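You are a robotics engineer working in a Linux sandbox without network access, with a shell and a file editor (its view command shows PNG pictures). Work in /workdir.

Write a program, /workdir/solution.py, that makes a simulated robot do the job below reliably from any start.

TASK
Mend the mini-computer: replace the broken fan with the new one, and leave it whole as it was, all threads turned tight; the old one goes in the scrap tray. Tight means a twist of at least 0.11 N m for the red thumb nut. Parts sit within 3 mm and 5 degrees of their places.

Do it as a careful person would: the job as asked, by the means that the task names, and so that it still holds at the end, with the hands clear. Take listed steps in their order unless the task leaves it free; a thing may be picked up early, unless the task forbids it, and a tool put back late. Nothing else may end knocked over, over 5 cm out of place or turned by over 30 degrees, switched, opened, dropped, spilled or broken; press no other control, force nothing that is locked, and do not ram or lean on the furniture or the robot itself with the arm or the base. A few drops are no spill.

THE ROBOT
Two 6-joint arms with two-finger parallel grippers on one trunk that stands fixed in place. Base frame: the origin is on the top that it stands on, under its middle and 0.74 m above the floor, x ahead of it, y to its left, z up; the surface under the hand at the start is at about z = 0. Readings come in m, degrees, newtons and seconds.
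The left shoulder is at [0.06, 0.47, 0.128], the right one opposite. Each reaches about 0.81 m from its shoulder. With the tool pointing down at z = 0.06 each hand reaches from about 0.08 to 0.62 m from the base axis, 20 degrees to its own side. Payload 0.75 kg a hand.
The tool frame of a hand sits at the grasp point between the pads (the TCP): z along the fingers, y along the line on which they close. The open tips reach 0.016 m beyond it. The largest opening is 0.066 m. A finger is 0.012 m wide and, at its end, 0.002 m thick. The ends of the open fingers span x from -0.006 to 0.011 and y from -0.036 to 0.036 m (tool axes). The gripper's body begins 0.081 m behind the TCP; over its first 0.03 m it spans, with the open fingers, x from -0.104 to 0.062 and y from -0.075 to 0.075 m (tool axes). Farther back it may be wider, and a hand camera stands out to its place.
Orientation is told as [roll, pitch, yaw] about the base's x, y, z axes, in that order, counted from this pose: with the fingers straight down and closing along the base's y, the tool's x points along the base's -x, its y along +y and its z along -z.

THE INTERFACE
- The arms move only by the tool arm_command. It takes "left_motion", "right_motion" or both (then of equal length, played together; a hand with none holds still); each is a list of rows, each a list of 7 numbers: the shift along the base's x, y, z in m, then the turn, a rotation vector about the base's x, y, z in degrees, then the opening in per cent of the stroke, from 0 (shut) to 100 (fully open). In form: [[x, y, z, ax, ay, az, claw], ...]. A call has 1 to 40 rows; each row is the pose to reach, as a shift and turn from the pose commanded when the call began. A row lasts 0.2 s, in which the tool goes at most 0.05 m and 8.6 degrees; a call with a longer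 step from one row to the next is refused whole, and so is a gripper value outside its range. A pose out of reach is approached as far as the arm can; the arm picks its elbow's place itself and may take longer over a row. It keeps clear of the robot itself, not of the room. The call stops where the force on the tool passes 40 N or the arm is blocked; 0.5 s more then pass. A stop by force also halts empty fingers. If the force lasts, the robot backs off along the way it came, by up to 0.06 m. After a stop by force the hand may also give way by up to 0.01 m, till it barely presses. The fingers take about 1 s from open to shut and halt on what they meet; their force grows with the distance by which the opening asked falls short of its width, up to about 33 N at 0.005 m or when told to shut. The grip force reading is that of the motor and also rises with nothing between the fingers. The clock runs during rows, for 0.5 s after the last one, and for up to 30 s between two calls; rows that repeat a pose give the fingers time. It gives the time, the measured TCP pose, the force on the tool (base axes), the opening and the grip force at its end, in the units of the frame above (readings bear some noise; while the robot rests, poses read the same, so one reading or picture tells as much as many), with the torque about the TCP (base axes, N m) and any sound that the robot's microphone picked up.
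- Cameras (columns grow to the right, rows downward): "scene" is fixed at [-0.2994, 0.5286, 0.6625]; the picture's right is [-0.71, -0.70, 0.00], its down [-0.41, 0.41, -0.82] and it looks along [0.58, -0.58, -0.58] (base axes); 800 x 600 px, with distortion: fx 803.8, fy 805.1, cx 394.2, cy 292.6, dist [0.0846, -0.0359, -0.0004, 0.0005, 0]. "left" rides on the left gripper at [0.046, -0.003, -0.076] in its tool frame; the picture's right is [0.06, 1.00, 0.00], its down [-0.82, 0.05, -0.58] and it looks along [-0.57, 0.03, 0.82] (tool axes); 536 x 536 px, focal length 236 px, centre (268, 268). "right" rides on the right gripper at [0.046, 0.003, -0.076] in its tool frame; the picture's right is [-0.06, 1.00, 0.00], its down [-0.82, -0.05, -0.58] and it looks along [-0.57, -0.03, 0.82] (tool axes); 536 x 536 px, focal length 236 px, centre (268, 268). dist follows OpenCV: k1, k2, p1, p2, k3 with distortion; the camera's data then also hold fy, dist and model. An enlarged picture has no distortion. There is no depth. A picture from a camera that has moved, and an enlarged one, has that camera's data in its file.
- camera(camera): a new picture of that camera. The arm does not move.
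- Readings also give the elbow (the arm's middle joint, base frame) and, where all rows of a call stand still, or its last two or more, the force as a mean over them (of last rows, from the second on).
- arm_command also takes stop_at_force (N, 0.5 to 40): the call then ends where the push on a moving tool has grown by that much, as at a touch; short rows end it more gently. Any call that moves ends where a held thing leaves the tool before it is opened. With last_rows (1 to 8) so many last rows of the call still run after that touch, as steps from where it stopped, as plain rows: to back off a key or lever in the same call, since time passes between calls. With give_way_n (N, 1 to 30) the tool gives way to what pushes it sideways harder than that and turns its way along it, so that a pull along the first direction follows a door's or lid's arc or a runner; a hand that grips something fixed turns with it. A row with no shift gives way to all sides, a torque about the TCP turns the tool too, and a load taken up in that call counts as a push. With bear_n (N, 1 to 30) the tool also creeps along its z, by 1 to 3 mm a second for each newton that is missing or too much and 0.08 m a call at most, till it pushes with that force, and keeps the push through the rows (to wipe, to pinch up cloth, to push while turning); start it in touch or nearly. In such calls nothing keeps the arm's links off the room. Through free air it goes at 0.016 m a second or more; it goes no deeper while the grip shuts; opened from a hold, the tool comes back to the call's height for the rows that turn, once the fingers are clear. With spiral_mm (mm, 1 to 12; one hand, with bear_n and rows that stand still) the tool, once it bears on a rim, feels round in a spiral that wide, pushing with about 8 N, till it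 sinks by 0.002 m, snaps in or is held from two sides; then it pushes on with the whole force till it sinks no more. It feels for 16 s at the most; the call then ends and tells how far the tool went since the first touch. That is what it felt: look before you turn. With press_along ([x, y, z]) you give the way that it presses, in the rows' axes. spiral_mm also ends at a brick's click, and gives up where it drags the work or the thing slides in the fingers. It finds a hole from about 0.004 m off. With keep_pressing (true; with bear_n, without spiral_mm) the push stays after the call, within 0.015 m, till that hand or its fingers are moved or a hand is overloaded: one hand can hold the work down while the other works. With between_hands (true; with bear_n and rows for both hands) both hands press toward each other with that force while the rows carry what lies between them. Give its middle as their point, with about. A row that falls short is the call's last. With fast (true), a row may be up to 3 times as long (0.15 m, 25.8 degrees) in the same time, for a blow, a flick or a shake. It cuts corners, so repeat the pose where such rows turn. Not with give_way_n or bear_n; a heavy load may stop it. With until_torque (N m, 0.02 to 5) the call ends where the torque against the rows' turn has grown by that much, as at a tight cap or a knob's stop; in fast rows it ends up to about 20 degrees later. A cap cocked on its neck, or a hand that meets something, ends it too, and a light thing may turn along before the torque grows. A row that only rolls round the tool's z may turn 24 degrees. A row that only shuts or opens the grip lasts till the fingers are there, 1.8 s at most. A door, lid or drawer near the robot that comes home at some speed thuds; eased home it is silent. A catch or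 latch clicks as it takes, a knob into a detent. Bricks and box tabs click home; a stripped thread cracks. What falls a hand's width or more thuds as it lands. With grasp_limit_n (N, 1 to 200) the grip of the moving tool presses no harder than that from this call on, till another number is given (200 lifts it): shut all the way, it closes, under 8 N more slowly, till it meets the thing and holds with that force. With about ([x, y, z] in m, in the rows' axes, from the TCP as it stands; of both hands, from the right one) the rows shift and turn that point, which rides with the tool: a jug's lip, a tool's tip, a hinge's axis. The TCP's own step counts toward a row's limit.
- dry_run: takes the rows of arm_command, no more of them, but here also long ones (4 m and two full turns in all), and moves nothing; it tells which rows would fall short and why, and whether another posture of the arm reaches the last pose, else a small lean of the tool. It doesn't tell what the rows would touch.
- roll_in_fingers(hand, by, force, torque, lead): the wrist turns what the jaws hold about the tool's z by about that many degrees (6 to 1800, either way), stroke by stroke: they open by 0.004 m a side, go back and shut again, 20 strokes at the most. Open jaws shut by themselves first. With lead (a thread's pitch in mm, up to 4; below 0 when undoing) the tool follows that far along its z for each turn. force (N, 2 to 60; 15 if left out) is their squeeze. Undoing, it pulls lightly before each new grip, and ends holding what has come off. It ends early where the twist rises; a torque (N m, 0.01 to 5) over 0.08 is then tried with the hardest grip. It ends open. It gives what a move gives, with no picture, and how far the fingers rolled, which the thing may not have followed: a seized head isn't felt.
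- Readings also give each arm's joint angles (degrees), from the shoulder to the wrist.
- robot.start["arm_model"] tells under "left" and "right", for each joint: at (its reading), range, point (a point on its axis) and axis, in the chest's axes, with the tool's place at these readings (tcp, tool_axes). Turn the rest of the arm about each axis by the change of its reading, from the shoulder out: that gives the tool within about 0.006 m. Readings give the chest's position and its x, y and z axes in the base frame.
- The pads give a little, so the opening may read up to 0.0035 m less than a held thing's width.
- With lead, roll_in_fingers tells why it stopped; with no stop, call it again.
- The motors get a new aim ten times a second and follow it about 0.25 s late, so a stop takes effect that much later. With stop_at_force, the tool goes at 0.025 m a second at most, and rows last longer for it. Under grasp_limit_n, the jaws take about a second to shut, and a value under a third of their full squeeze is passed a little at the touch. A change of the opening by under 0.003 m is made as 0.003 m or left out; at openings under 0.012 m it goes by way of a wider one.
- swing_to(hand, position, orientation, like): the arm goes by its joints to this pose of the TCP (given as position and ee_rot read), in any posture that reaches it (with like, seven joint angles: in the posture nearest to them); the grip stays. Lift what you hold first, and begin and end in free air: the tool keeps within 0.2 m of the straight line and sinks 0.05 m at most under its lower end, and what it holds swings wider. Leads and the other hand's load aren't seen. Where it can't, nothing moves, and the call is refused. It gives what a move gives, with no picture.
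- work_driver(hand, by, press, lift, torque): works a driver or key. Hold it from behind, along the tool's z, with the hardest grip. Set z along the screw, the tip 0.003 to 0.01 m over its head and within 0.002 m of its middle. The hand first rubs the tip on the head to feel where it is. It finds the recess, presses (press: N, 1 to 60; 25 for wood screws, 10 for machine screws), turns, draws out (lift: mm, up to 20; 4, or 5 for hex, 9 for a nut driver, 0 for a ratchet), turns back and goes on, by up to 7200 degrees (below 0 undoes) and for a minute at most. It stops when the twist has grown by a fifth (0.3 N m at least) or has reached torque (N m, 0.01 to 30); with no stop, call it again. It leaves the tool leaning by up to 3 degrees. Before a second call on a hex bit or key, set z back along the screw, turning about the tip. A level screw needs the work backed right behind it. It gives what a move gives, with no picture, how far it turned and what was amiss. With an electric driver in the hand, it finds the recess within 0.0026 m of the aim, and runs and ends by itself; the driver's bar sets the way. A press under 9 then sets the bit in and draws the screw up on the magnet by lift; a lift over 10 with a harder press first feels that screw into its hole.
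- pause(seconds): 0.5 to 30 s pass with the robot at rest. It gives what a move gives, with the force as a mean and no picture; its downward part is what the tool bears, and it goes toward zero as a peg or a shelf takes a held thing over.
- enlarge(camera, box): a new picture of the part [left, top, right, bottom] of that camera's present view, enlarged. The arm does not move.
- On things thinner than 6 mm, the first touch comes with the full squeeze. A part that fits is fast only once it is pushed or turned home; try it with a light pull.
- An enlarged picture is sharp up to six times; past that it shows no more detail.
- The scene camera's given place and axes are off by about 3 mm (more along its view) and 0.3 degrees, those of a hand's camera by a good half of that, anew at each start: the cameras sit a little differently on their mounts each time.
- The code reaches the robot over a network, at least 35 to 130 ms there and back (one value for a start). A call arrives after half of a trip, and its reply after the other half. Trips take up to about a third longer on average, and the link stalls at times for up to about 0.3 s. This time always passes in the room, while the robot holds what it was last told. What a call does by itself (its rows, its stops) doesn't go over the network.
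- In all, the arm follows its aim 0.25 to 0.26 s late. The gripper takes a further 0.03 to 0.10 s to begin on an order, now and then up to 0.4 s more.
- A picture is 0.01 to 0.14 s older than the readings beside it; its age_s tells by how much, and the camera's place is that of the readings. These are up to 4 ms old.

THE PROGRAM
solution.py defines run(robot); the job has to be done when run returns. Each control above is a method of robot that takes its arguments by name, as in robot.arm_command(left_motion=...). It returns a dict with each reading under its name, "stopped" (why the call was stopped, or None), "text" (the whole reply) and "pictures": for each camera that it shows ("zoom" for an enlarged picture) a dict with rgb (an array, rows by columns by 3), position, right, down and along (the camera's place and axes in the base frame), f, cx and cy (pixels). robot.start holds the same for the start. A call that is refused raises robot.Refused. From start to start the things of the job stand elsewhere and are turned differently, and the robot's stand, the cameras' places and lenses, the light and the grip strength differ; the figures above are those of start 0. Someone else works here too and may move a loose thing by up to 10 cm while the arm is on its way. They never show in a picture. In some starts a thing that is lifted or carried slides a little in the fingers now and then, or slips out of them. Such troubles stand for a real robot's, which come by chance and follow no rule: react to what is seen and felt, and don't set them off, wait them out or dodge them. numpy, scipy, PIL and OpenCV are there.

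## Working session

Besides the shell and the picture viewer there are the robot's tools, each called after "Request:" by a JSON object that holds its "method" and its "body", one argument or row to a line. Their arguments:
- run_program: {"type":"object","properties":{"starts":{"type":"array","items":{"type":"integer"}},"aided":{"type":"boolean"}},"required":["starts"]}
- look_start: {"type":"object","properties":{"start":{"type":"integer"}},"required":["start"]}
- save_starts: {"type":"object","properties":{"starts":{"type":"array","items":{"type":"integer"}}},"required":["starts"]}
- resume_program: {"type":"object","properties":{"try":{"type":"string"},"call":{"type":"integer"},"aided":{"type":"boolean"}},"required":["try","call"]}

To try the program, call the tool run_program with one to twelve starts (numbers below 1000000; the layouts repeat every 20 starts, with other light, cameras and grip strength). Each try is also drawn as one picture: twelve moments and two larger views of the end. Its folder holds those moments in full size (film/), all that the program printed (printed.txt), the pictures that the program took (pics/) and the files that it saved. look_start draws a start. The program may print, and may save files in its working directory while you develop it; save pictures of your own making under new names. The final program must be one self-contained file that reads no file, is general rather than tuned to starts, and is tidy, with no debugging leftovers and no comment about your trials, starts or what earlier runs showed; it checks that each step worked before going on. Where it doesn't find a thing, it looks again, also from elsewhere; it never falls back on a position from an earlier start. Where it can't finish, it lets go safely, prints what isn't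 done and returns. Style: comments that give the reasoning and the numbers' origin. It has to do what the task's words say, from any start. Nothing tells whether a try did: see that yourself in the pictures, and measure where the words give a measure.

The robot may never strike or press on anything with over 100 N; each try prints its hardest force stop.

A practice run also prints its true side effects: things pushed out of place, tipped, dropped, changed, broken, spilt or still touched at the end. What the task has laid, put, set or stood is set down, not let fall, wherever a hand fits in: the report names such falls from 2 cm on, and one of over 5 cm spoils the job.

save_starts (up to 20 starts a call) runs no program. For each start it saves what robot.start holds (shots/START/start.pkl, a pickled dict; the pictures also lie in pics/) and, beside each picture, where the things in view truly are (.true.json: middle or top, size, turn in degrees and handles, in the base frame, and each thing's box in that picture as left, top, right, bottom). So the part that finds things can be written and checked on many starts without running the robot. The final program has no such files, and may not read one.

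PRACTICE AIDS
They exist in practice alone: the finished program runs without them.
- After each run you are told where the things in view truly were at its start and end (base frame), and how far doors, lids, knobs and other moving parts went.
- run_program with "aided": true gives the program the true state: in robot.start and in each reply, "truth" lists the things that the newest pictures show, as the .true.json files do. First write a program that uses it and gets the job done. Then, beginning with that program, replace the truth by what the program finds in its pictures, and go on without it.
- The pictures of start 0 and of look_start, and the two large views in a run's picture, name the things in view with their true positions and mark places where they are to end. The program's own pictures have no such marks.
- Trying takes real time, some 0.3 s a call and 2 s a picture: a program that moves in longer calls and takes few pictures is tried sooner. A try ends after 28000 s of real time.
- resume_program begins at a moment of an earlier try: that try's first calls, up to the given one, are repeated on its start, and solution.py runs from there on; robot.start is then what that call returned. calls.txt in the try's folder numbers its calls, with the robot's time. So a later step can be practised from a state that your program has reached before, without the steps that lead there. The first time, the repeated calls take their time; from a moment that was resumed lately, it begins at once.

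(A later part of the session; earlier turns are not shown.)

```bash
cd /workdir; wc -l src/* dev/*.py; cat src/10_geo.py src/20_vision.py
```

```text
   82 src/10_geo.py
  216 src/20_vision.py
   83 src/25_shapes.py
   45 src/30_kin.py
  136 src/40_arm.py
  149 src/45_eye.py
  256 src/50_bench.py
  205 src/60_handling.py
  202 src/70_job.py
   34 dev/base0.py
    5 dev/build.py
   57 dev/fit0.py
   39 dev/hook.py
   22 dev/kin0.py
  142 dev/lib0.py
   13 dev/mont.py
   43 dev/util.py
   29 dev/x0.py
 1758 total
import cv2
import numpy as np
from numpy.linalg import inv, norm
from scipy.spatial.transform import Rotation

MM = 0.001
UP = np.array([0.0, 0.0, 1.0])


# ---------------------------------------------------------------- poses (4 x 4; m and degrees)

def pose(position=(0, 0, 0), turn=(0, 0, 0)):
    """The pose with this position and this rotation vector."""
    T = np.eye(4)
    T[:3, :3] = Rotation.from_rotvec(np.array(turn, float), degrees=True).as_matrix()
    T[:3, 3] = position
    return T


def from_axes(axes, position):
    """The pose nearest to three rounded axes."""
    u, _, v = np.linalg.svd(np.array(axes, float).T)
    T = pose(position)
    T[:3, :3] = u @ v
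    return T


def flat(x, y, z, yaw):
    return pose((x, y, z), (0, 0, yaw))


def spun(yaw):
    return flat(0, 0, 0, yaw)


def raised(T, dz):
    return pose((0, 0, dz)) @ T


def apply(T, points):
    return np.asarray(points) @ T[:3, :3].T + T[:3, 3]


def turn_of(R):
    return Rotation.from_matrix(R[:3, :3]).as_rotvec(degrees=True)


def gap(A, B):
    """The shift and the turn, in base axes, that take pose A to pose B."""
    return np.r_[B[:3, 3] - A[:3, 3], turn_of(B[:3, :3] @ A[:3, :3].T)]


def moved(T, step):
    """The inverse of gap: T after that shift, and that turn about its own origin."""
    out = pose(T[:3, 3] + step[:3], step[3:])
    out[:3, :3] = out[:3, :3] @ T[:3, :3]
    return out


def yaw_of(T):
    return np.degrees(np.arctan2(T[1, 0] - T[0, 1], T[0, 0] + T[1, 1]))


def tilt_of(T):
    return np.degrees(np.arccos(np.clip(T[2, 2], -1, 1)))


def levelled(T, z):
    return flat(T[0, 3], T[1, 3], z, yaw_of(T))


def wrap(angle, period=360.0):
    return (angle + period / 2) % period - period / 2


def apart(A, B):
    return norm(A[:2, 3] - B[:2, 3])


# The tool's axes with the fingers straight down and no yaw.
FINGERS_DOWN = np.diag([-1.0, 1.0, -1.0, 1.0])


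# ---------------------------------------------------------------- fitting shapes to pictures

# How red, green and blue change on crossing an edge outward. Changes are taken as shares of the
# local value, which makes them independent of the light and of the camera's colour cast.
LIGHTER = np.array([1, 1, 1]) / 3
REDDER = np.array([1.0, -0.5, -0.5])
BLUER = np.array([-1.0, 0.0, 1.0])
WARMER = np.array([1.0, 0.0, 0.0])
ANY = np.zeros(3)


class Edges:
    """Points along the edges of a shape, in its own frame.

    out points across the edge, tone says how the colour changes that way, and drop is the height
    of the wall under the edge: where that wall faces the camera, its foot is the outline."""

    def __init__(self, point, out, tone, drop=0.0, along=None):
        self.point, self.out = np.array(point, float), np.array(out, float)
        self.tone = np.broadcast_to(tone, self.point.shape)
        self.drop = np.broadcast_to(drop, len(self.point))
        self.along = np.cross(UP, self.out) if along is None else np.array(along, float)

    def __add__(self, other):
        return Edges(*(np.concatenate([getattr(self, k), getattr(other, k)])
                       for k in ("point", "out", "tone", "drop", "along")))

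    def every(self, n):
        return Edges(self.point[::n], self.out[::n], self.tone[::n], self.drop[::n], self.along[::n])

    def seen_from(self, eye):
        facing = ((eye - self.point) * self.out).sum(1) > 0
        return self.point - (facing * self.drop)[:, None] * UP


def rectangle(half, z, tone, drop=0.0, corner=1.5, n=30):
    """The four sides of a rectangle (mm), without its corners."""
    point, out = [], []
    for o in np.array([[1, 0, 0], [0, 1, 0], [-1, 0, 0], [0, -1, 0]]):
        reach, length = np.broadcast_to(half, 2)[::1 if o[0] else -1]
        s = np.linspace(-1, 1, n)[:, None] * (length - corner)
        point += list(o * reach + s * np.cross(UP, o) + z * UP)
        out += [o] * n
    return Edges(np.array(point) * MM, out, tone, drop * MM)


def circle(radius, z, tone, drop=0.0, at=(0, 0), n=48):
    a = (np.arange(n) + 0.5) * 2 * np.pi / n
    out = np.c_[np.cos(a), np.sin(a), 0 * a]
    return Edges((out * radius + [*at, z]) * MM, out, tone, drop * MM)


class View:
    """A picture with its camera's pose; hidden marks the pixels that the robot itself covers."""

    def __init__(self, picture, camera_pose=None):
        self.data = picture
        self.pose = self.told_pose(picture) if camera_pose is None else camera_pose
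        self.smooth = cv2.GaussianBlur(picture["rgb"].astype(np.float32) + 12, (0, 0), 0.7)
        self.size = np.array(self.smooth.shape[1::-1])
        self.hidden = np.zeros(self.smooth.shape[:2], np.uint8)
        self.focal = np.array([picture["f"], picture.get("fy", picture["f"])])
        self.centre = np.array([picture["cx"], picture["cy"]]) - 0.5
        self.blurred = {}

    @staticmethod
    def told_pose(picture):
        return from_axes([picture[k] for k in ("right", "down", "along")], picture["position"])

    def project(self, points):
        p = (points - self.pose[:3, 3]) @ self.pose[:3, :3]
        x = p[..., :2] / np.maximum(p[..., 2:], 0.004)
        if self.data.get("dist") is not None:
            k1, k2 = self.data["dist"][:2]
            r2 = np.minimum((x ** 2).sum(-1, keepdims=True), 1.0)
            x = x * (1 + k1 * r2 + k2 * r2 ** 2)
        return x * self.focal + self.centre

    def pixel_size(self, point):
        return norm(point - self.pose[:3, 3]) / self.focal[0]

    def hide(self, points, margin=2):
        """Mark the convex body with these corners as covering what lies behind it."""
        hull = cv2.convexHull(np.round(self.project(points)).astype(np.int32))
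        cv2.fillConvexPoly(self.hidden, hull, 1)
        cv2.polylines(self.hidden, [hull], True, 1, 2 * margin + 1)

    def index(self, uv):
        """The flat index of the nearest pixels, and whether these show the room."""
        ij = np.round(uv).astype(int)
        inside = ((ij >= 2) & (ij < self.size - 2)).all(-1)
        k = np.where(inside, ij[..., 1] * self.size[0] + ij[..., 0], 0)
        return k, inside & (self.hidden.ravel()[k] == 0)

    def slopes(self, blur):
        """The colour steps to the right and downward, spread over about blur pixels. Gentle
        slopes, such as the rim of a shadow, are left out."""
        sigma = 1.4 ** round(np.log(np.clip(blur, 0.7, 25)) / np.log(1.4))
        if sigma not in self.blurred:
            du, dv = (cv2.Sobel(np.log(self.smooth), -1, *d) / 8 for d in ((1, 0), (0, 1)))
            steep = (du ** 2 + dv ** 2).mean(-1, keepdims=True)
            keep = steep / (steep + 0.015 ** 2) * (self.hidden[..., None] == 0)
            self.blurred[sigma] = [cv2.GaussianBlur(d * keep, (0, 0), sigma).reshape(-1, 3)
                                   * 2.5 * np.hypot(sigma, 1) for d in (du, dv)]
        return self.blurred[sigma]

    def crossing(self, edges, T):
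        """Where the edge points of a shape at T lie, with their directions across and along."""
        points = edges.seen_from(apply(inv(T), self.pose[:3, 3]))
        uv = self.project(apply(T, points))
        along = self.project(apply(T, points + 1e-4 * edges.along)) - uv
        along /= norm(along, axis=1, keepdims=True) + 1e-12
        across = along[:, ::-1] * [1, -1]
        outward = self.project(apply(T, points + 1e-4 * edges.out)) - uv
        return points, uv, across * np.sign((outward * across).sum(1))[:, None], along


def strength(change, tone):
    """How strongly these colour changes go the expected way."""
    return np.where(tone.any(-1), (change * tone).sum(-1), norm(change, axis=-1) / np.sqrt(3))


def search(view, edges, poses, shifts, blur):
    """Scores (0 to 1) of a shape at each of the poses, shifted by each of the shifts.

    blur (m) is how far off an edge may be and still count. What is hidden scores a little, so
    that a part half behind a finger is still found, but one wholly hidden is not."""
    middle = pose(shifts.mean(0))
    du, dv = view.slopes(blur / view.pixel_size((middle @ poses[0])[:3, 3]))
    scores = []
    for T in poses:
        points, _, across, _ = view.crossing(edges, middle @ T)
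        k, seen = view.index(view.project(apply(T, points) + shifts[:, None]))
        s = strength(du[k] * across[:, :1] + dv[k] * across[:, 1:], edges.tone)
        scores.append(np.where(seen, np.maximum(s / (abs(s) + 0.15), -0.3), 0.12).mean(1))
    return np.array(scores)


class Fit:
    """A shape's pose, the share of its visible edge points that lie on edges in the picture,
    the share that is visible, and the pose's covariance (shift and turn in base axes)."""

    def __init__(self, T, match, shown, spread):
        self.pose, self.match, self.shown, self.spread = T, match, shown, spread


def refine(view, edges, T, reach, doubt, start=None):
    """Pull a shape at about T onto the edges in the picture.

    reach (m) is how far to look for them at first; doubt holds the six standard deviations of T
    (m, degrees), which keep what the picture can't tell where it was."""
    prior, start = np.diag(1 / np.square(doubt)), T if start is None else start
    unit = np.array([1e-5] * 3 + [1e-2] * 3)
    span = float(np.clip(reach / view.pixel_size(T[:3, 3]), 3, 40))
    for span in [span * 0.55 ** i for i in range(8) if span * 0.55 ** i > 2.6] + [2.5, 2.0]:
        points, uv, across, along = view.crossing(edges, T)
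        steps = np.arange(-np.ceil(span) - 1.5, np.ceil(span) + 1.6, 0.5)
        line = uv[:, None] + steps[:, None] * across[:, None]
        profile = np.mean([cv2.remap(view.smooth, (line + k * along[:, None]).astype(np.float32), None,
                                     cv2.INTER_LINEAR, borderMode=cv2.BORDER_REPLICATE)
                           for k in (-1.5, 0, 1.5)], axis=0)
        change = (profile[:, 4:] - profile[:, :-4]) / profile.mean(1, keepdims=True)
        s = strength(change, edges.tone[:, None])
        steps = steps[2:-2]
        peak = (s[:, 1:-1] >= s[:, :-2]) & (s[:, 1:-1] >= s[:, 2:]) & (s[:, 1:-1] > 0.04)
        rank = peak * np.sqrt(abs(s[:, 1:-1])) * np.exp(-0.5 * (steps[1:-1] / span) ** 2)
        row, i = np.arange(len(uv)), rank.argmax(1) + 1
        a, b, c = s[row, i - 1], s[row, i], s[row, i + 1]
        offset = steps[i] + 0.25 * (a - c) / np.minimum(a - 2 * b + c, -1e-6) * peak.any(1)
        found = uv + offset[:, None] * across
        seen = view.index(uv)[1]
        good = seen & view.index(found)[1] & peak.any(1)

        def miss(T):
            return ((view.project(apply(T, points)) - found) * across).sum(1)

        for k in range(5):
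            r = miss(T)
            J = np.array([miss(moved(T, d)) - r for d in np.diag(unit)]).T / unit
            scale = max(0.6, span * 0.6 ** (k + 1))
            w = good / (1 + (r / scale) ** 2) ** 2 / scale ** 2
            information = J.T @ (J * w[:, None]) + prior
            T = moved(T, -np.linalg.solve(information, J.T @ (w * r) + prior @ gap(start, T)))
    on_edge = good & (abs(miss(T)) < max(0.8, 0.25 * MM / view.pixel_size(T[:3, 3])))
    return Fit(T, on_edge.sum() / max(seen.sum(), 1), seen.mean(), inv(information))


def locate(view, shape, guess, doubt):
    """The best fit of a shape within three times doubt (as in refine) of the guess."""
    radius, swing = 3 * max(doubt[:2]), min(3 * doubt[5], shape.period / 2)
    step = np.clip(radius / 40, shape.grain, 1.7 * shape.grain)
    turn = np.degrees(step / shape.radius)
    yaws = np.linspace(-swing, swing, 2 * int(swing / turn + 0.5) + 1)
    poses = [guess @ spun(a) for a in yaws]
    # Perspective changes a shape's look from place to place, so a wide search goes tile by tile.
    cells = int(radius / step + 0.5)
    grid = np.mgrid[-cells:cells + 1, -cells:cells + 1, 0:1].reshape(3, -1).T
    grid = grid[norm(grid, axis=1) <= cells + 0.5]
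    grid = grid[view.index(view.project(guess[:3, 3] + grid * step))[1] | (cells < 20)]
    tiles = np.round(grid / 21)
    found = []
    for tile in np.unique(tiles, axis=0):
        shifts = grid[(tiles == tile).all(1)] * step
        scores = search(view, shape.outline.every(2), poses, shifts, 0.7 * step)
        for _ in range(2):
            i, j = np.unravel_index(scores.argmax(), scores.shape)
            found.append((scores[i, j], pose(shifts[j]) @ poses[i]))
            scores[np.ix_(abs(yaws - yaws[i]) < 30, norm(shifts - shifts[j], axis=1) < 2.5 * step)] = -1
    found.sort(key=lambda f: -f[0])
    fits = [Fit(guess, 0.0, 0.0, np.eye(6))]
    for score, T in found[:6]:
        if score > 0.6 * found[0][0]:
            rough = refine(view, shape.outline, T, 1.5 * step + doubt[2], doubt)
            fits.append(refine(view, shape.edges, rough.pose, 0.6 * MM, doubt, T))
    return max(fits, key=lambda f: f.match * min(f.shown, 0.6))
```

```bash
cd /workdir; cat src/00* src/25_shapes.py src/30_kin.py src/40_arm.py
```

```text
# ---------------------------------------------------------------- the shapes (mm)

def finger_edges(width):
    """The outline of both fingers as their own camera sees them, in tool axes."""
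    near_tip, far_tip = np.array([8.55, -0.09, 16.2]), np.array([-1.5, 0.07, 15.5])
    back, front = np.array([12.55, -12.6, -6.75]), np.array([-17.1, -4.33, -26.75])
    point, out, along = [], [], []
    for side in np.array([[1, 1, 1], [1, -1, 1]]):
        for a, b, o, t in ((near_tip, back, (1, 0, 1), np.linspace(0.06, 0.8, 20)),
                           (near_tip, far_tip, (0, 1, 0.3), np.linspace(0.2, 0.8, 8)),
                           (far_tip, front, (0, 1, 0), np.linspace(0.05, 0.95, 30))):
            point += list(((a + t[:, None] * (b - a)) * MM - [0, width / 2, 0]) * side)
            out += [o * side] * len(t)
            along += [(b - a) * side / norm(b - a)] * len(t)
    return Edges(point, out, LIGHTER, along=along)


def finger_bodies(width):
    """Corner points of two convex bodies that cover the fingers in their own camera's picture."""
    corners = np.array([[8.6, 0, 16.2], [-1.5, 0, 15.5], [14, -12.6, -6.8], [14, -80, -6.8],
                        [-25, -6.5, -48], [-25, -80, -48]]) * MM - [0, width / 2, 0]
    return [corners, corners * [1, -1, 1]]


class Shape:
    """What a thing looks like. Its origin is the middle of its underside.

    outline is searched for and detail only helps the last fit; period (degrees) is the turn after
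    which it looks the same, half and height (mm) give a box round it, and sure is the match from
    which a fit needs no second thought."""

    def __init__(self, outline, detail, period, half, height, sure):
        self.outline, self.edges = outline, outline + detail if detail else outline
        self.period, self.sure = period, sure
        self.top = max(height * MM, self.edges.point[:, 2].max())
        corners = np.array([[1, 1], [1, -1], [-1, -1], [-1, 1]]) * half
        if not period:
            corners = circle(half, 0, ANY, n=12).point[:, :2] / MM
        self.radius = norm(corners[0]) * MM
        self.body = np.array([[*c, z] for c in corners for z in (0, height)]) * MM
        self.grain = np.clip(self.radius / 14, 2 * MM, 4 * MM)


def grille():
    """The lid's eleven bright bars, 1.8 mm wide and 4.5 mm apart, in a ring of 25 mm radius."""
    point, out = [], []
    for x in np.arange(-5, 6) * 4.5:
        half = np.sqrt(25 ** 2 - x ** 2)
        for side in (-1, 1):
            point += [(x + side * 0.9, y * half, 16.8) for y in (-0.6, 0.6)]
            point += [(x, side * half, 17)]
            out += [(side, 0, 0)] * 2 + [(x / 25, side * half / 25, 0)]
    return Edges(np.array(point) * MM, out, -LIGHTER)


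def fan_shape(frame_tone, hub_tone):
    holes = [circle(1.65, 12, LIGHTER, at=(x, y), n=6) for x in (-20.3, 20.3) for y in (-20.3, 20.3)]
    return Shape(rectangle(25, 12, frame_tone, drop=12, corner=5, n=16) + circle(8.2, 12, hub_tone, n=24),
                 sum(holes, circle(23.5, 12, ANY, n=24)), 90, 25, 12, 0.6)


STUDS = [(58, 58), (-58, -58)]
# A nut rises by this much, in turns of 0.8 mm, before it is off its thread.
THREAD, PITCH = 5 * MM, 0.8 * MM
LID_SHAPE = Shape(rectangle(70, 3, LIGHTER - BLUER / 2, drop=3), grille(), 180, 70, 3, 0.75)
NUT_SHAPE = Shape(circle(8.6, 13.2, -REDDER, drop=13.2, n=40), circle(2.75, 14, WARMER, n=24),
                  0, 9, 14, 0.45)
# From afar only the nuts tell which of the lid's diagonals is which.
SHUT_SHAPE = Shape(sum((circle(8.6, 16.2, -REDDER, drop=13.2, at=stud, n=24) for stud in STUDS),
                       LID_SHAPE.outline), None, 180, 70, 3, 0.75)
CASE_SHAPE = Shape(rectangle(67, 42, LIGHTER - BLUER / 4),
                   sum((circle(5, 42, -LIGHTER, at=stud, n=12) for stud in STUDS),
                       rectangle(70, 42, ANY, n=16) + rectangle(28, 27.5, BLUER, corner=3, n=8)),
                   180, 70, 53, 0.6)
DUCT_SHAPE = Shape(rectangle(27.5, 5.5, ANY, drop=5.5, n=16) + circle(21, 17, LIGHTER, n=32),
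                   circle(23.7, 17, -LIGHTER, n=24), 90, 27.5, 17, 0.6)
NEW_FAN_SHAPE = fan_shape(LIGHTER, BLUER)
OLD_FAN_SHAPE = fan_shape(ANY, -LIGHTER)
TRAY_SHAPE = Shape(rectangle((54.5, 47), 26, -REDDER, drop=21.5, corner=12), None,
                   180, (55, 47.5), 26, 0.8)
STUD_SHAPE = Shape(circle(2.5, 7.2, -LIGHTER, drop=7.2, n=24), None, 0, 2.5, 8, 0.5)


# ---------------------------------------------------------------- the arms' kinematics

class Chain:
    """An arm's six joints (the model's third is fixed); angles in degrees."""

    def __init__(self, model, chest):
        self.used = [i for i, (low, high) in enumerate(model["range"]) if high > low]
        self.at, self.range = (np.array(model[k], float)[self.used] for k in ("at", "range"))
        self.axis = np.array(model["axis"], float)[self.used]
        self.axis /= norm(self.axis, axis=1, keepdims=True)
        self.point = np.array(model["point"])[self.used] + chest
        self.tool = from_axes(model["tool_axes"], np.array(model["tcp"]) + chest)

    def frames(self, q):
        """The tool's pose, and each joint's axis and a point on it."""
        T, axes, points = np.eye(4), [], []
        turns = Rotation.from_rotvec(self.axis * (q - self.at)[:, None], degrees=True).as_matrix()
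        for R, axis, point in zip(turns, self.axis, self.point):
            axes.append(T[:3, :3] @ axis)
            points.append(apply(T, point))
            step = np.eye(4)
            step[:3, :3], step[:3, 3] = R, point - R @ point
            T = T @ step
        return T @ self.tool, np.array(axes), np.array(points)

    def forward(self, q):
        return self.frames(q)[0]

    def jacobian(self, q):
        """The tool's shift (m) and turn (degrees) for one degree of each joint."""
        T, axes, points = self.frames(q)
        return np.vstack([np.radians(np.cross(axes, T[:3, 3] - points)).T, axes.T])

    def inverse(self, T, q):
        """The angles nearest to q that give pose T, or None. The roll may lie outside its range."""
        for _ in range(60):
            step = gap(self.forward(q), T)
            if norm(step[:3]) < 1e-6 and norm(step[3:]) < 1e-3:
                return q
            step = np.linalg.lstsq(self.jacobian(q), step, rcond=1e-9)[0]
            q = q + step * min(1, 20 / abs(step).max())
            q = np.r_[np.clip(q[:5], *self.range[:5].T), wrap(q[5])]
        return None


# ---------------------------------------------------------------- moving an arm

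class Mishap(Exception):
    """A step didn't work, but may be tried again."""


class Link:
    """The robot with its latest readings."""

    def __init__(self, robot):
        self.robot, self.reading = robot, dict(robot.start)

    def call(self, control, **arguments):
        reply = getattr(self.robot, control)(**arguments)
        self.reading.update(reply)
        return reply


STROKE = 0.066
# How far each joint trails its aim through friction, in degrees; refined while the arm moves.
FRICTION = np.array([0.15, 0.8, 0.4, 0.17, 0.17, 0.15])
# Any move also ends about 0.5 mm and 0.15 degrees off by chance; this is as much for each joint.
SCATTER = np.array([0.1, 0.14, 0.2, 0.16, 0.2, 0.15])


class Mover:
    """Brings an arm's read pose to where it is wanted.

    A joint comes to rest short of its aim by its sag under gravity plus its friction against the
    way it came. Both are estimated after each free move, and the next aim leads by as much."""

    def __init__(self, link, side):
        self.link, self.side = link, side
        self.chain = Chain(link.reading["arm_model"][side], np.array(link.reading["chest position"]))
        self.lag = np.c_[np.zeros(6), FRICTION]
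        self.lag_spread = np.array([np.diag([1.0, (0.3 * f) ** 2]) for f in FRICTION])
        self.command = pose(self.value("position")) @ FINGERS_DOWN
        self.command_known = False
        self.opening = STROKE

    def value(self, name):
        return self.link.reading[f"{self.side}_{name}"]

    @property
    def read(self):
        T = pose(self.value("position"))
        T[:3, :3] = Rotation.from_euler("xyz", self.value("ee_rot"), degrees=True).as_matrix()
        return T @ FINGERS_DOWN

    @property
    def joints(self):
        told = np.array(self.value("joint angles"), float)[self.chain.used]
        exact = self.chain.inverse(self.read, told)
        return told if exact is None else exact

    def send(self, poses, **options):
        """Command these poses, one to a row, in as few calls as may be. Gives the last reply."""
        while True:
            # A rotation vector from the call's first pose is only unique below half a turn.
            rows = []
            for T in poses[:40]:
                step = gap(self.command, T)
                if norm(step[3:]) > 165:
                    break
                rows.append([*step.tolist(), float(100 * self.opening / STROKE)])
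            reply = self.link.call("arm_command", **{f"{self.side}_motion": rows}, **options)
            if reply["stopped"]:
                self.command = self.chain.forward(self.joints + self.lag[:, 0])
                self.command_known = False
                self.lag_spread[:, 0, 0] += 0.3
                return reply
            self.command, poses = poses[len(rows) - 1], poses[len(rows):]
            if not poses:
                return reply

    def drive(self, q, step=0.03, free=True, **options):
        """Move the joints evenly to q, with the tool going about step (m) in a row."""
        start = self.joints
        way = np.sign(q - start) * (abs(q - start) > 0.3 * SCATTER)
        lead = self.lag[:, 0] + way * self.lag[:, 1]
        length = norm(gap(self.chain.forward(start), self.chain.forward(q))[:3])
        poses = [self.command]
        for share in np.linspace(0, 1, 2 + int(max(length / step, abs(q - start).max() / 7)))[1:]:
            last = poses[-1]
            leg = gap(last, self.chain.forward(start + share * (q - start) + lead))
            rows = 1 + int(max(norm(leg[:3]) / 0.048, norm(leg[3:]) / 8.4))
            poses += [moved(last, leg * (k + 1) / rows) for k in range(rows)]
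        reply = self.send(poses[1:], **options)
        if free and not reply["stopped"]:
            self.learn(start, way, q + lead)
        return reply

    def learn(self, start, way, aim):
        """One Kalman step on each joint's sag and friction."""
        now = self.joints
        travel = abs(now - start)
        for j in range(6):
            came = way[j] or np.sign(now[j] - start[j]) * (travel[j] > 0.15)
            # The load on the joints changes with the whole posture.
            drift = min(1.0, 0.03 + 0.025 * travel[1:5].max() + 0.002 * travel[5]) * FRICTION[j]
            self.lag_spread[j] += np.diag([drift + 0.01, 0.2 * drift]) ** 2
            if came:
                h, P = np.array([1.0, came]), self.lag_spread[j]
                gain = P @ h / (h @ P @ h + SCATTER[j] ** 2)
                self.lag[j] += gain * (aim[j] - now[j] - h @ self.lag[j])
                self.lag_spread[j] = P - np.outer(gain, h @ P)
        self.lag[:, 1] = np.clip(self.lag[:, 1], 0.6 * FRICTION, 1.6 * FRICTION)

    def get_in_step(self):
        """After a stop the commanded pose is only roughly known; a swing on the spot sets it."""
        if not self.command_known:
            T = self.chain.forward(self.joints + self.lag[:, 0])
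            angles = Rotation.from_matrix((T @ FINGERS_DOWN)[:3, :3]).as_euler("xyz", degrees=True)
            try:
                self.link.call("swing_to", hand=self.side, position=T[:3, 3].tolist(),
                               orientation=angles.tolist(), like=list(self.value("joint angles")))
            except self.link.robot.Refused:
                return
            self.command, self.command_known = T, True
            self.lag_spread[:, 0, 0] += 0.3

    def relax(self):
        """Aim each joint at where it is, so that none is on the point of slipping."""
        return self.drive(self.joints, free=False)

    def roll(self, angle, pace=23.0, **options):
        """Turn the last joint alone, anticlockwise as seen from above."""
        rows = 1 + int(abs(angle) / pace)
        return self.send([self.command @ spun(-angle * (k + 1) / rows) for k in range(rows)], **options)

    def set_fingers(self, opening, **options):
        self.opening = min(opening, STROKE)
        self.send([self.command], **options)
        return self.value("grip_width")cat: 'src/00*': No such file or directory
```

```bash
cd /workdir; cat src/45_eye.py src/50_bench.py
```

```text
# The part of a hand camera's picture that holds the finger tips and what lies between them.
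CLOSE_UP = [118, 30, 418, 330]
# With the fingers straight down an arm reaches 0.575 m from its shoulder, at 0.12 m height.
REACH = 0.562
# The roll joint ends at 175 degrees.
ROLL = 165


class ArmError:
    """What was measured at one place: the tool's true height and tilt (about and across the arm's
    line) less the read ones, with the doubt in both."""

    def __init__(self, place, value, height_doubt, tilt_doubt):
        self.place, self.value = place, value
        self.height_doubt, self.tilt_doubt = height_doubt, tilt_doubt

    def way_to(self, T):
        return np.hypot(apart(self.place, T), 0.5 * (self.place[2, 3] - T[2, 3]))


class Arm(Mover):
    """An arm that corrects its read pose by what its own camera sees.

    The tool truly lies some millimetres and degrees from where it is read, by an error that
    changes little within one work place. Its sideways part cancels, because each thing is seen by
    the hand that takes it. Its height and tilt are measured on things that rest level."""

    def __init__(self, link, side):
        super().__init__(link, side)
        self.shoulder = pose(self.chain.point[0] * [1, 1, 0])
        self.home = flat(0.30, 0.9 * self.shoulder[1, 3], 0.25, 0) @ FINGERS_DOWN
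        self.load, self.grip = None, np.eye(4)
        self.error = ArmError(self.read, np.zeros(3), 4 * MM, 2.5)
        self.errors = [self.error]
        # The camera sits a little differently on its mount each time; the fingers show how.
        picture = link.reading["pictures"][side]
        self.told_mount = inv(self.read) @ View.told_pose(picture)
        fingers = refine(View(picture, self.told_mount), finger_edges(self.value("grip_width")),
                         np.eye(4), 6 * MM, [2 * MM] * 3 + [0.2] * 3)
        self.mount = inv(fingers.pose) @ self.told_mount

    def error_axes(self, T):
        """Turns an error's value into a step for moved."""
        out = (T[:3, 3] - self.shoulder[:3, 3]) * [1, 1, 0] / apart(T, self.shoulder)
        return np.array([[*UP, 0, 0, 0], [0, 0, 0, *out], [0, 0, 0, *np.cross(UP, out)]]).T

    def corrected(self, T, sign=1):
        return moved(T, sign * self.error_axes(T) @ self.error.value)

    @property
    def tool(self):
        return self.corrected(self.read)

    def recall_error(self, T):
        self.error = min(self.errors, key=lambda error: error.way_to(T))

    def reaches(self, T, margin=0.0):
        return 0.2 < apart(T, self.shoulder) < REACH - margin

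    def solve(self, T):
        """The joint angles for tool pose T, or None."""
        q = self.chain.inverse(self.corrected(T, -1), self.joints)
        return q if q is not None and abs(q[5]) < ROLL + 8 else None

    def go(self, T, **options):
        q = self.solve(T)
        if q is None:
            raise Mishap(f"a pose is out of the {self.side} arm's reach")
        return self.drive(q, **options)

    def send(self, poses, **options):
        reply = super().send(poses, **options)
        if self.load and self.value("grip_width") < self.load.width - 6 * MM:
            part, self.load = self.load, None
            part.lay(levelled(self.tool @ self.grip, 0))
            raise Missing(part, "slipped out of the fingers")
        if reply["stopped"] and "until_torque" not in options:
            raise Mishap(f"the {self.side} arm was stopped ({reply['stopped']})")
        return reply

    def settle(self, T, tolerance, lever=0.03):
        """Go to T, anew till nothing within lever of the TCP is off sideways by over tolerance."""
        for _ in range(6):
            miss = gap(self.tool, T)
            sideways = np.hypot(norm(miss[:2]), np.radians(miss[5]) * lever)
            if sideways < tolerance and abs(miss[2]) < 1.5 * tolerance and norm(miss[3:]) < 1:
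                break
            self.go(T, step=0.01)

    def view(self, close=False):
        """A picture from where the hand is, with the fingers marked as hiding the room."""
        reply = (self.link.call("enlarge", camera=self.side, box=CLOSE_UP) if close
                 else self.link.call("camera", camera=self.side))
        picture, = reply["pictures"].values()
        tool = self.corrected(View.told_pose(picture) @ inv(self.told_mount))
        view = View(picture, tool @ self.mount)
        for body in finger_bodies(self.value("grip_width")):
            view.hide(apply(tool, body))
        return view

    def doubt(self, T, shift, turn):
        """The doubt in a thing at T as this hand sees it. The error changes by about 1 mm and
        0.3 degrees for each 50 mm that the hand has gone since it was measured."""
        way = self.error.way_to(self.read)
        tilt = np.hypot(self.error.tilt_doubt, 6 * way)
        height = norm([self.error.height_doubt, 0.02 * way, np.radians(tilt) * apart(T, self.read)])
        return np.array([shift, shift, height, tilt, tilt, turn])

    def level_by(self, view, fit, height, tilt=True):
        """Correct the arm's error and the view so that the fitted thing lies at its height and,
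        with tilt, level. Gives the thing's pose."""
        tool, spread = view.pose @ inv(self.mount), np.sqrt(np.diag(fit.spread))
        step = np.r_[0, 0, 0, np.degrees(np.cross(fit.pose[:3, 2], UP)) * tilt]
        step[2] = height - (moved(tool, step) @ inv(tool) @ fit.pose)[2, 3]
        view.pose = moved(tool, step) @ self.mount
        tilt_doubt = max(*spread[3:5], 0.3) if tilt else self.doubt(tool, 0, 0)[3]
        height_doubt = max(spread[2], 0.5 * MM, np.radians(tilt_doubt) * apart(tool, fit.pose))
        self.error = ArmError(tool, self.error.value + step @ self.error_axes(tool), height_doubt, tilt_doubt)
        self.errors = [e for e in self.errors if e.way_to(tool) > 0.04] + [self.error]
        return levelled(moved(tool, step) @ inv(tool) @ fit.pose, height)

    def inspect_load(self, view, shape, local):
        """Measure how the held thing sits in the fingers by a shape at local in its frame, and
        mark it as hiding the room."""
        tool = view.pose @ inv(self.mount)
        for slack in (1, 4):
            fit = locate(view, shape, tool @ self.grip @ local, slack * np.array([MM, MM, MM, 0.7, 0.7, 0.7]))
            if fit.match > shape.sure:
                break
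        if fit.match < 0.7 * shape.sure:
            raise Mishap(f"the {self.load.name} sits badly in the fingers")
        self.grip = inv(tool) @ fit.pose @ inv(local)
        view.hide(apply(fit.pose, shape.body))

    def lower(self, T, above, below):
        """Lower the tool in steps from above over T until it touches something, to below under T
        at the most. Gives how far over T it stands.

        The arm gives 1 mm for 2 to 4 N, so a touch shows as a growing force or as a shortfall."""
        idle = None
        for height in np.arange(above, -below - 3 * MM, -3 * MM):
            self.go(raised(T, height), free=False)
            over, push = self.tool[2, 3] - T[2, 3], self.value("ft_force")[2]
            idle = push if idle is None else idle
            if over - height > 3.5 * MM or (over - height > 1.5 * MM and push - idle > 4):
                break
        return over


# ---------------------------------------------------------------- the bench and what lies on it

class Missing(Mishap):
    """A thing isn't where it was thought to be."""

    def __init__(self, thing, what="isn't where it was"):
        super().__init__(f"the {thing.name} {what}")
        thing.lost = True


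class Thing:
    """A thing that lies on the bench, or on another thing with which it then moves."""

    def __init__(self, name, shape):
        self.name, self.shape = name, shape
        self.on, self.local, self.lost = None, flat(0.3, 0, 0, 0), True

    @property
    def pose(self):
        return self.on.pose @ self.local if self.on else self.local

    def lay(self, local, on=None):
        self.local, self.on, self.lost = local, on, False

    def seen_at(self, T):
        if self.on:
            self.on.seen_at(T @ inv(self.local))
        else:
            self.lay(T)


class Part(Thing):
    """A thing that is taken: its width between the pads, the TCP's height over its underside,
    its seat in the case and how far over that it first meets the case (all in mm)."""

    def __init__(self, name, shape, width, hold, seat, entry):
        super().__init__(name, shape)
        self.width, self.hold, self.entry = width * MM, hold * MM, entry * MM
        self.seat = pose(np.array(seat) * MM)

    def grasp(self, yaw):
        """The tool's pose in the part's frame. The pads' middle is 2.5 mm from the TCP, but a nut
        has to sit on the roll axis."""
        ahead = 2.5 * MM if self.shape.period else 0.3 * MM
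        return flat(0, 0, self.hold, yaw) @ FINGERS_DOWN @ pose((-ahead, 0, 0))


# The bench top in front of the robot, as a grid of cells.
CELL = 5 * MM
CELLS = np.mgrid[-20:125, -125:126, 0:1][..., 0].transpose(1, 2, 0) * CELL
# Points in the tool frame under the gripper's body, which stands out 0.104 m to one side,
# and under the open fingers, which spread as they rise.
BODY = np.array([[x, y, 0] for x in (-120, -100, -80) for y in (-50, -25, 0, 25, 50)]) * MM
FINGERS = np.array([[x, y, 0] for x in (-12, 0, 15) for y in (-60, -50, -40, 40, 50, 60)]) * MM


def at_cells(grid, points):
    i = np.round((points[..., :2] - CELLS[0, 0, :2]) / CELL).astype(int)
    return grid[np.clip(i[..., 0], 0, grid.shape[0] - 1), np.clip(i[..., 1], 0, grid.shape[1] - 1)]


def bare_cells(view):
    """The cells that show as bare bench: the largest patch of the picture without any edge."""
    light = np.log(cv2.GaussianBlur(view.smooth, (0, 0), 1.2)).mean(-1)
    steep = np.hypot(*(cv2.Sobel(light, -1, *d) / 8 for d in ((1, 0), (0, 1))))
    even = cv2.erode(((steep < 0.016) & (view.hidden == 0)).astype(np.uint8), np.ones((3, 3)))
    k, seen = view.index(view.project(CELLS))
    patch = cv2.connectedComponents(even, connectivity=4)[1].ravel()[k] * seen
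    return patch == 1 + np.bincount(patch.ravel(), minlength=2)[1:].argmax()


class Bench:
    """Where the things are, and where there is room."""

    def __init__(self, robot):
        self.link = Link(robot)
        self.arms = [Arm(self.link, side) for side in ("left", "right")]
        self.tray = Thing("scrap tray", TRAY_SHAPE)
        # While it is shut, the case is taken by the boss on its lid.
        self.case = Part("case", CASE_SHAPE, 56, 64.5, (0, 0, 0), 0)
        self.lid = Part("lid", LID_SHAPE, 56, 22.5, (0, 0, 42), 11)
        self.duct = Part("air duct", DUCT_SHAPE, 47.4, 24, (0, 0, 32), 4)
        self.old_fan = Part("broken fan", OLD_FAN_SHAPE, 50, 22, (0, 0, 24), 3.5)
        self.new_fan = Part("new fan", NEW_FAN_SHAPE, 50, 22, (0, 0, 24), 3.5)
        # A nut's seat is where it rests loose on its thread's start.
        self.nuts = [Part("thumb nut", NUT_SHAPE, 17.5, 18.5, (*stud, 50), 3) for stud in STUDS]
        for part in (self.lid, self.duct, self.old_fan):
            part.lay(part.seat, self.case)
        for nut in self.nuts:
            nut.lay(raised(nut.seat, -THREAD), self.case)
        self.things = [self.case, self.tray, self.lid, self.duct, self.old_fan, self.new_fan, *self.nuts]
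        self.bare = np.zeros(CELLS.shape[:2], bool)

    def landmark(self, thing):
        """The thing whose fit tells best where this one is."""
        if self.case in (thing, thing.on):
            return self.lid if self.lid.on else self.case
        return thing

    def footprints(self, margin, but=()):
        """The cells that the known things cover."""
        covered = np.zeros_like(self.bare)
        for thing in self.things:
            if not (thing.on or thing in but or any(arm.load is thing for arm in self.arms)):
                local = abs(apply(inv(thing.pose), CELLS))[..., :2]
                covered |= (local < abs(thing.shape.body[:, :2]).max(0) + margin).all(-1)
        return covered

    def scene(self):
        return View(self.link.call("camera", camera="scene")["pictures"]["scene"])

    def survey(self):
        """With both hands out of the way, map the bare bench and find what is lost."""
        for arm in self.arms:
            self.go_home(arm)
        views = [self.scene()] + [arm.view() for arm in self.arms]
        bare = np.any([bare_cells(view) for view in views], axis=0).astype(np.uint8)
        self.bare = cv2.morphologyEx(bare, cv2.MORPH_CLOSE, np.ones((3, 3))) > 0
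        for thing in self.things:
            if thing.lost:
                self.find(thing, views[0])

    def find(self, thing, scene):
        """Search the whole work area in the scene picture, then from each hand at several places."""
        mark = self.landmark(thing)
        shut = mark is self.lid and all(nut.on for nut in self.nuts)
        shape, middle = SHUT_SHAPE if shut else mark.shape, flat(0.28, 0.06, mark.pose[2, 3], yaw_of(mark.pose))
        fit = locate(scene, shape, middle, [0.12, 0.12, 3 * MM, 0.4, 0.4, 90])
        for x, y in ((0.25, 0.2), (0.38, 0.25), (0.2, 0.05), (0.2, -0.1), (0.36, -0.16)):
            if fit.match > 0.9 * shape.sure and fit.shown > 0.6:
                break
            above = flat(x, y, 0.18, 0) @ FINGERS_DOWN
            arm = min(self.arms, key=lambda arm: apart(arm.shoulder, above))
            self.travel(arm, above)
            under = levelled(above, middle[2, 3])
            fit = locate(arm.view(), shape, under, arm.doubt(under, 0.07, 90))
            self.go_home(arm)
        if fit.match < 0.9 * shape.sure or fit.shown < 0.6:
            raise Missing(thing, "is nowhere to be seen")
        mark.seen_at(levelled(fit.pose, middle[2, 3]))
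        thing.lost = False

    def picture(self, arm, close=False):
        """A view from a hand, after measuring how its load sits in the fingers."""
        view = arm.view(close)
        if arm.load is self.case:
            arm.inspect_load(view, LID_SHAPE, self.lid.seat)
        elif arm.load:
            arm.inspect_load(view, arm.load.shape, np.eye(4))
        return view

    def look(self, arm, thing, shift=2 * MM):
        """Correct a thing's pose, and the arm's error, by a picture from where the hand is."""
        view, mark = self.picture(arm), self.landmark(thing)
        # A small thing's own fit is too poor in tilt, so a large one nearby has to give it.
        small = mark.shape.radius < 0.05
        if small and arm.doubt(mark.pose, 0, 0)[3] > 1:
            for large in (self.landmark(self.case), self.tray):
                fit = locate(view, large.shape, large.pose, arm.doubt(large.pose, 8 * MM, 3))
                if fit.match > large.shape.sure and fit.shown > 0.6:
                    arm.level_by(view, fit, large.pose[2, 3])
                    break
        # If it isn't at its place, someone may have moved it by up to 0.1 m.
        fits = []
        for shift, turn in ((shift, 2 + 300 * shift), (0.04, 90)):
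            doubt = arm.doubt(mark.pose, shift, turn)
            doubt[3:5] *= 0.1 if small else 1
            fits.append(locate(view, mark.shape, mark.pose, doubt))
            if fits[-1].match > mark.shape.sure:
                break
        fit = max(fits, key=lambda f: f.match * min(f.shown, 0.4))
        if fit.match < 0.75 * mark.shape.sure or fit.shown < 0.15:
            raise Missing(mark.on or mark)
        mark.seen_at(arm.level_by(view, fit, mark.pose[2, 3], tilt=not small))
        return view

    def awkwardness(self, arm, T):
        """How much a tool pose crowds the things round it and the end of the roll joint."""
        q = arm.solve(T)
        if q is None or abs(q[5]) > ROLL - 5:
            return np.inf
        taken = ~self.bare | self.footprints(0)
        strange = ~self.bare & ~self.footprints(0.03)
        by_trunk = np.clip(0.07 - norm(apply(T, BODY)[:, :2], axis=1).min(), 0, None) / 0.01
        return (0.3 * (q[5] / ROLL) ** 2 + at_cells(strange, apply(T, BODY)).mean() + by_trunk
                + 3 * at_cells(taken, apply(T, FINGERS)).mean() * (T[2, 3] < 0.035))

    def room(self, but=()):
        """Each cell's distance from the nearest one that isn't free."""
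        free = (self.bare | self.footprints(0.025) & ~self.footprints(0.025, but)) & ~self.footprints(0, but)
        return cv2.distanceTransform(np.pad(free, 1).astype(np.uint8), cv2.DIST_L2, 5)[1:-1, 1:-1] * CELL

    def spot(self, part, arms, near, turns=(0,), work=()):
        """A free place for a part close to the pose near, within reach of all these arms, and
        with each of the work points (in the part's frame) within reach of one or the other."""
        room, small = self.room([part]), part.shape.radius < 0.05
        half = abs(part.shape.body).max(0)
        under = np.mgrid[-1:1.1:0.5, -1:1.1:0.5, 0:1].reshape(3, -1).T * half

        def reach(arm, point=0):
            return norm(CELLS + point - arm.shoulder[:3, 3], axis=-1)

        best = (np.inf, None)
        for turn in turns:
            yaw = yaw_of(near) + turn
            # The fingers stand out beyond a small part.
            spare = (at_cells(room, CELLS[:, :, None] + apply(spun(yaw), under)).min(-1)
                     - (0.028 if small else 0.012))
            cost = (norm(CELLS - near[:3, 3] * [1, 1, 0], axis=-1) + 0.0005 * abs(turn)
                    - (part is not self.case) * 3 * np.minimum(spare, 0.025))
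            good = (spare > 0) & (norm(CELLS, axis=-1) > 0.15)
            for arm in arms:
                cost += 2 * np.maximum(reach(arm) - 0.48, 0) * (part is not self.case)
                good &= (reach(arm) > 0.24) & (reach(arm) < REACH - 0.015)
            if arms == self.arms[:1] and part is not self.case:
                # What both arms reach stays free for handing things over.
                cost += 2 * np.maximum(REACH + part.shape.radius + 0.04 - reach(self.arms[1]), 0)
            for point in work:
                good &= np.any([reach(arm, apply(spun(yaw), point)) < REACH - 0.025 for arm in self.arms], 0)
            cost[~good] = np.inf
            if cost.min() < best[0]:
                best = cost.min(), flat(*CELLS.reshape(-1, 3)[cost.argmin()], yaw)
        if best[1] is None:
            raise Mishap(f"there is no room for the {part.name}")
        return best[1]

    def travel(self, arm, T):
        """Take the tool to T over the things on the way, but no higher than they call for."""
        here, under = arm.tool, arm.load.hold if arm.load else 0.016
        way, top = T[:2, 3] - here[:2, 3], 0.0
        for thing in self.things:
            offset = thing.pose[:2, 3] - here[:2, 3]
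            nearest = np.clip(offset @ way / max(way @ way, 1e-9), 0, 1) * way
            beside = 0.04 + (arm.load.shape.radius if arm.load else 0.04)
            if not (arm.load and arm.load in (thing, thing.on)) and norm(offset - nearest) < thing.shape.radius + beside:
                top = max(top, thing.pose[2, 3] + thing.shape.top)
        low = top + 0.014 + under
        if norm(way) > 0.015 or norm(gap(here, T)[3:]) > 10:
            if here[2, 3] < low:
                arm.go(raised(here, low - here[2, 3]))
            arm.get_in_step()
            if max(here[2, 3], T[2, 3]) > 0.2:
                # The way from and to home leads over tall things that aren't part of the job.
                end = here if T[2, 3] > 0.2 else T
                inward = (arm.shoulder[:3, 3] - end[:3, 3]) * max(1 - 0.48 / apart(end, arm.shoulder), 0)
                arm.go(pose([*inward[:2], 0.19 - end[2, 3]]) @ end)
            arm.recall_error(T)
            if T[2, 3] < low:
                arm.go(raised(T, low - T[2, 3]))
        arm.go(T)

    def go_home(self, arm):
        if norm(gap(arm.tool, arm.home)[:3]) > 0.03:
            self.travel(arm, arm.home)
```

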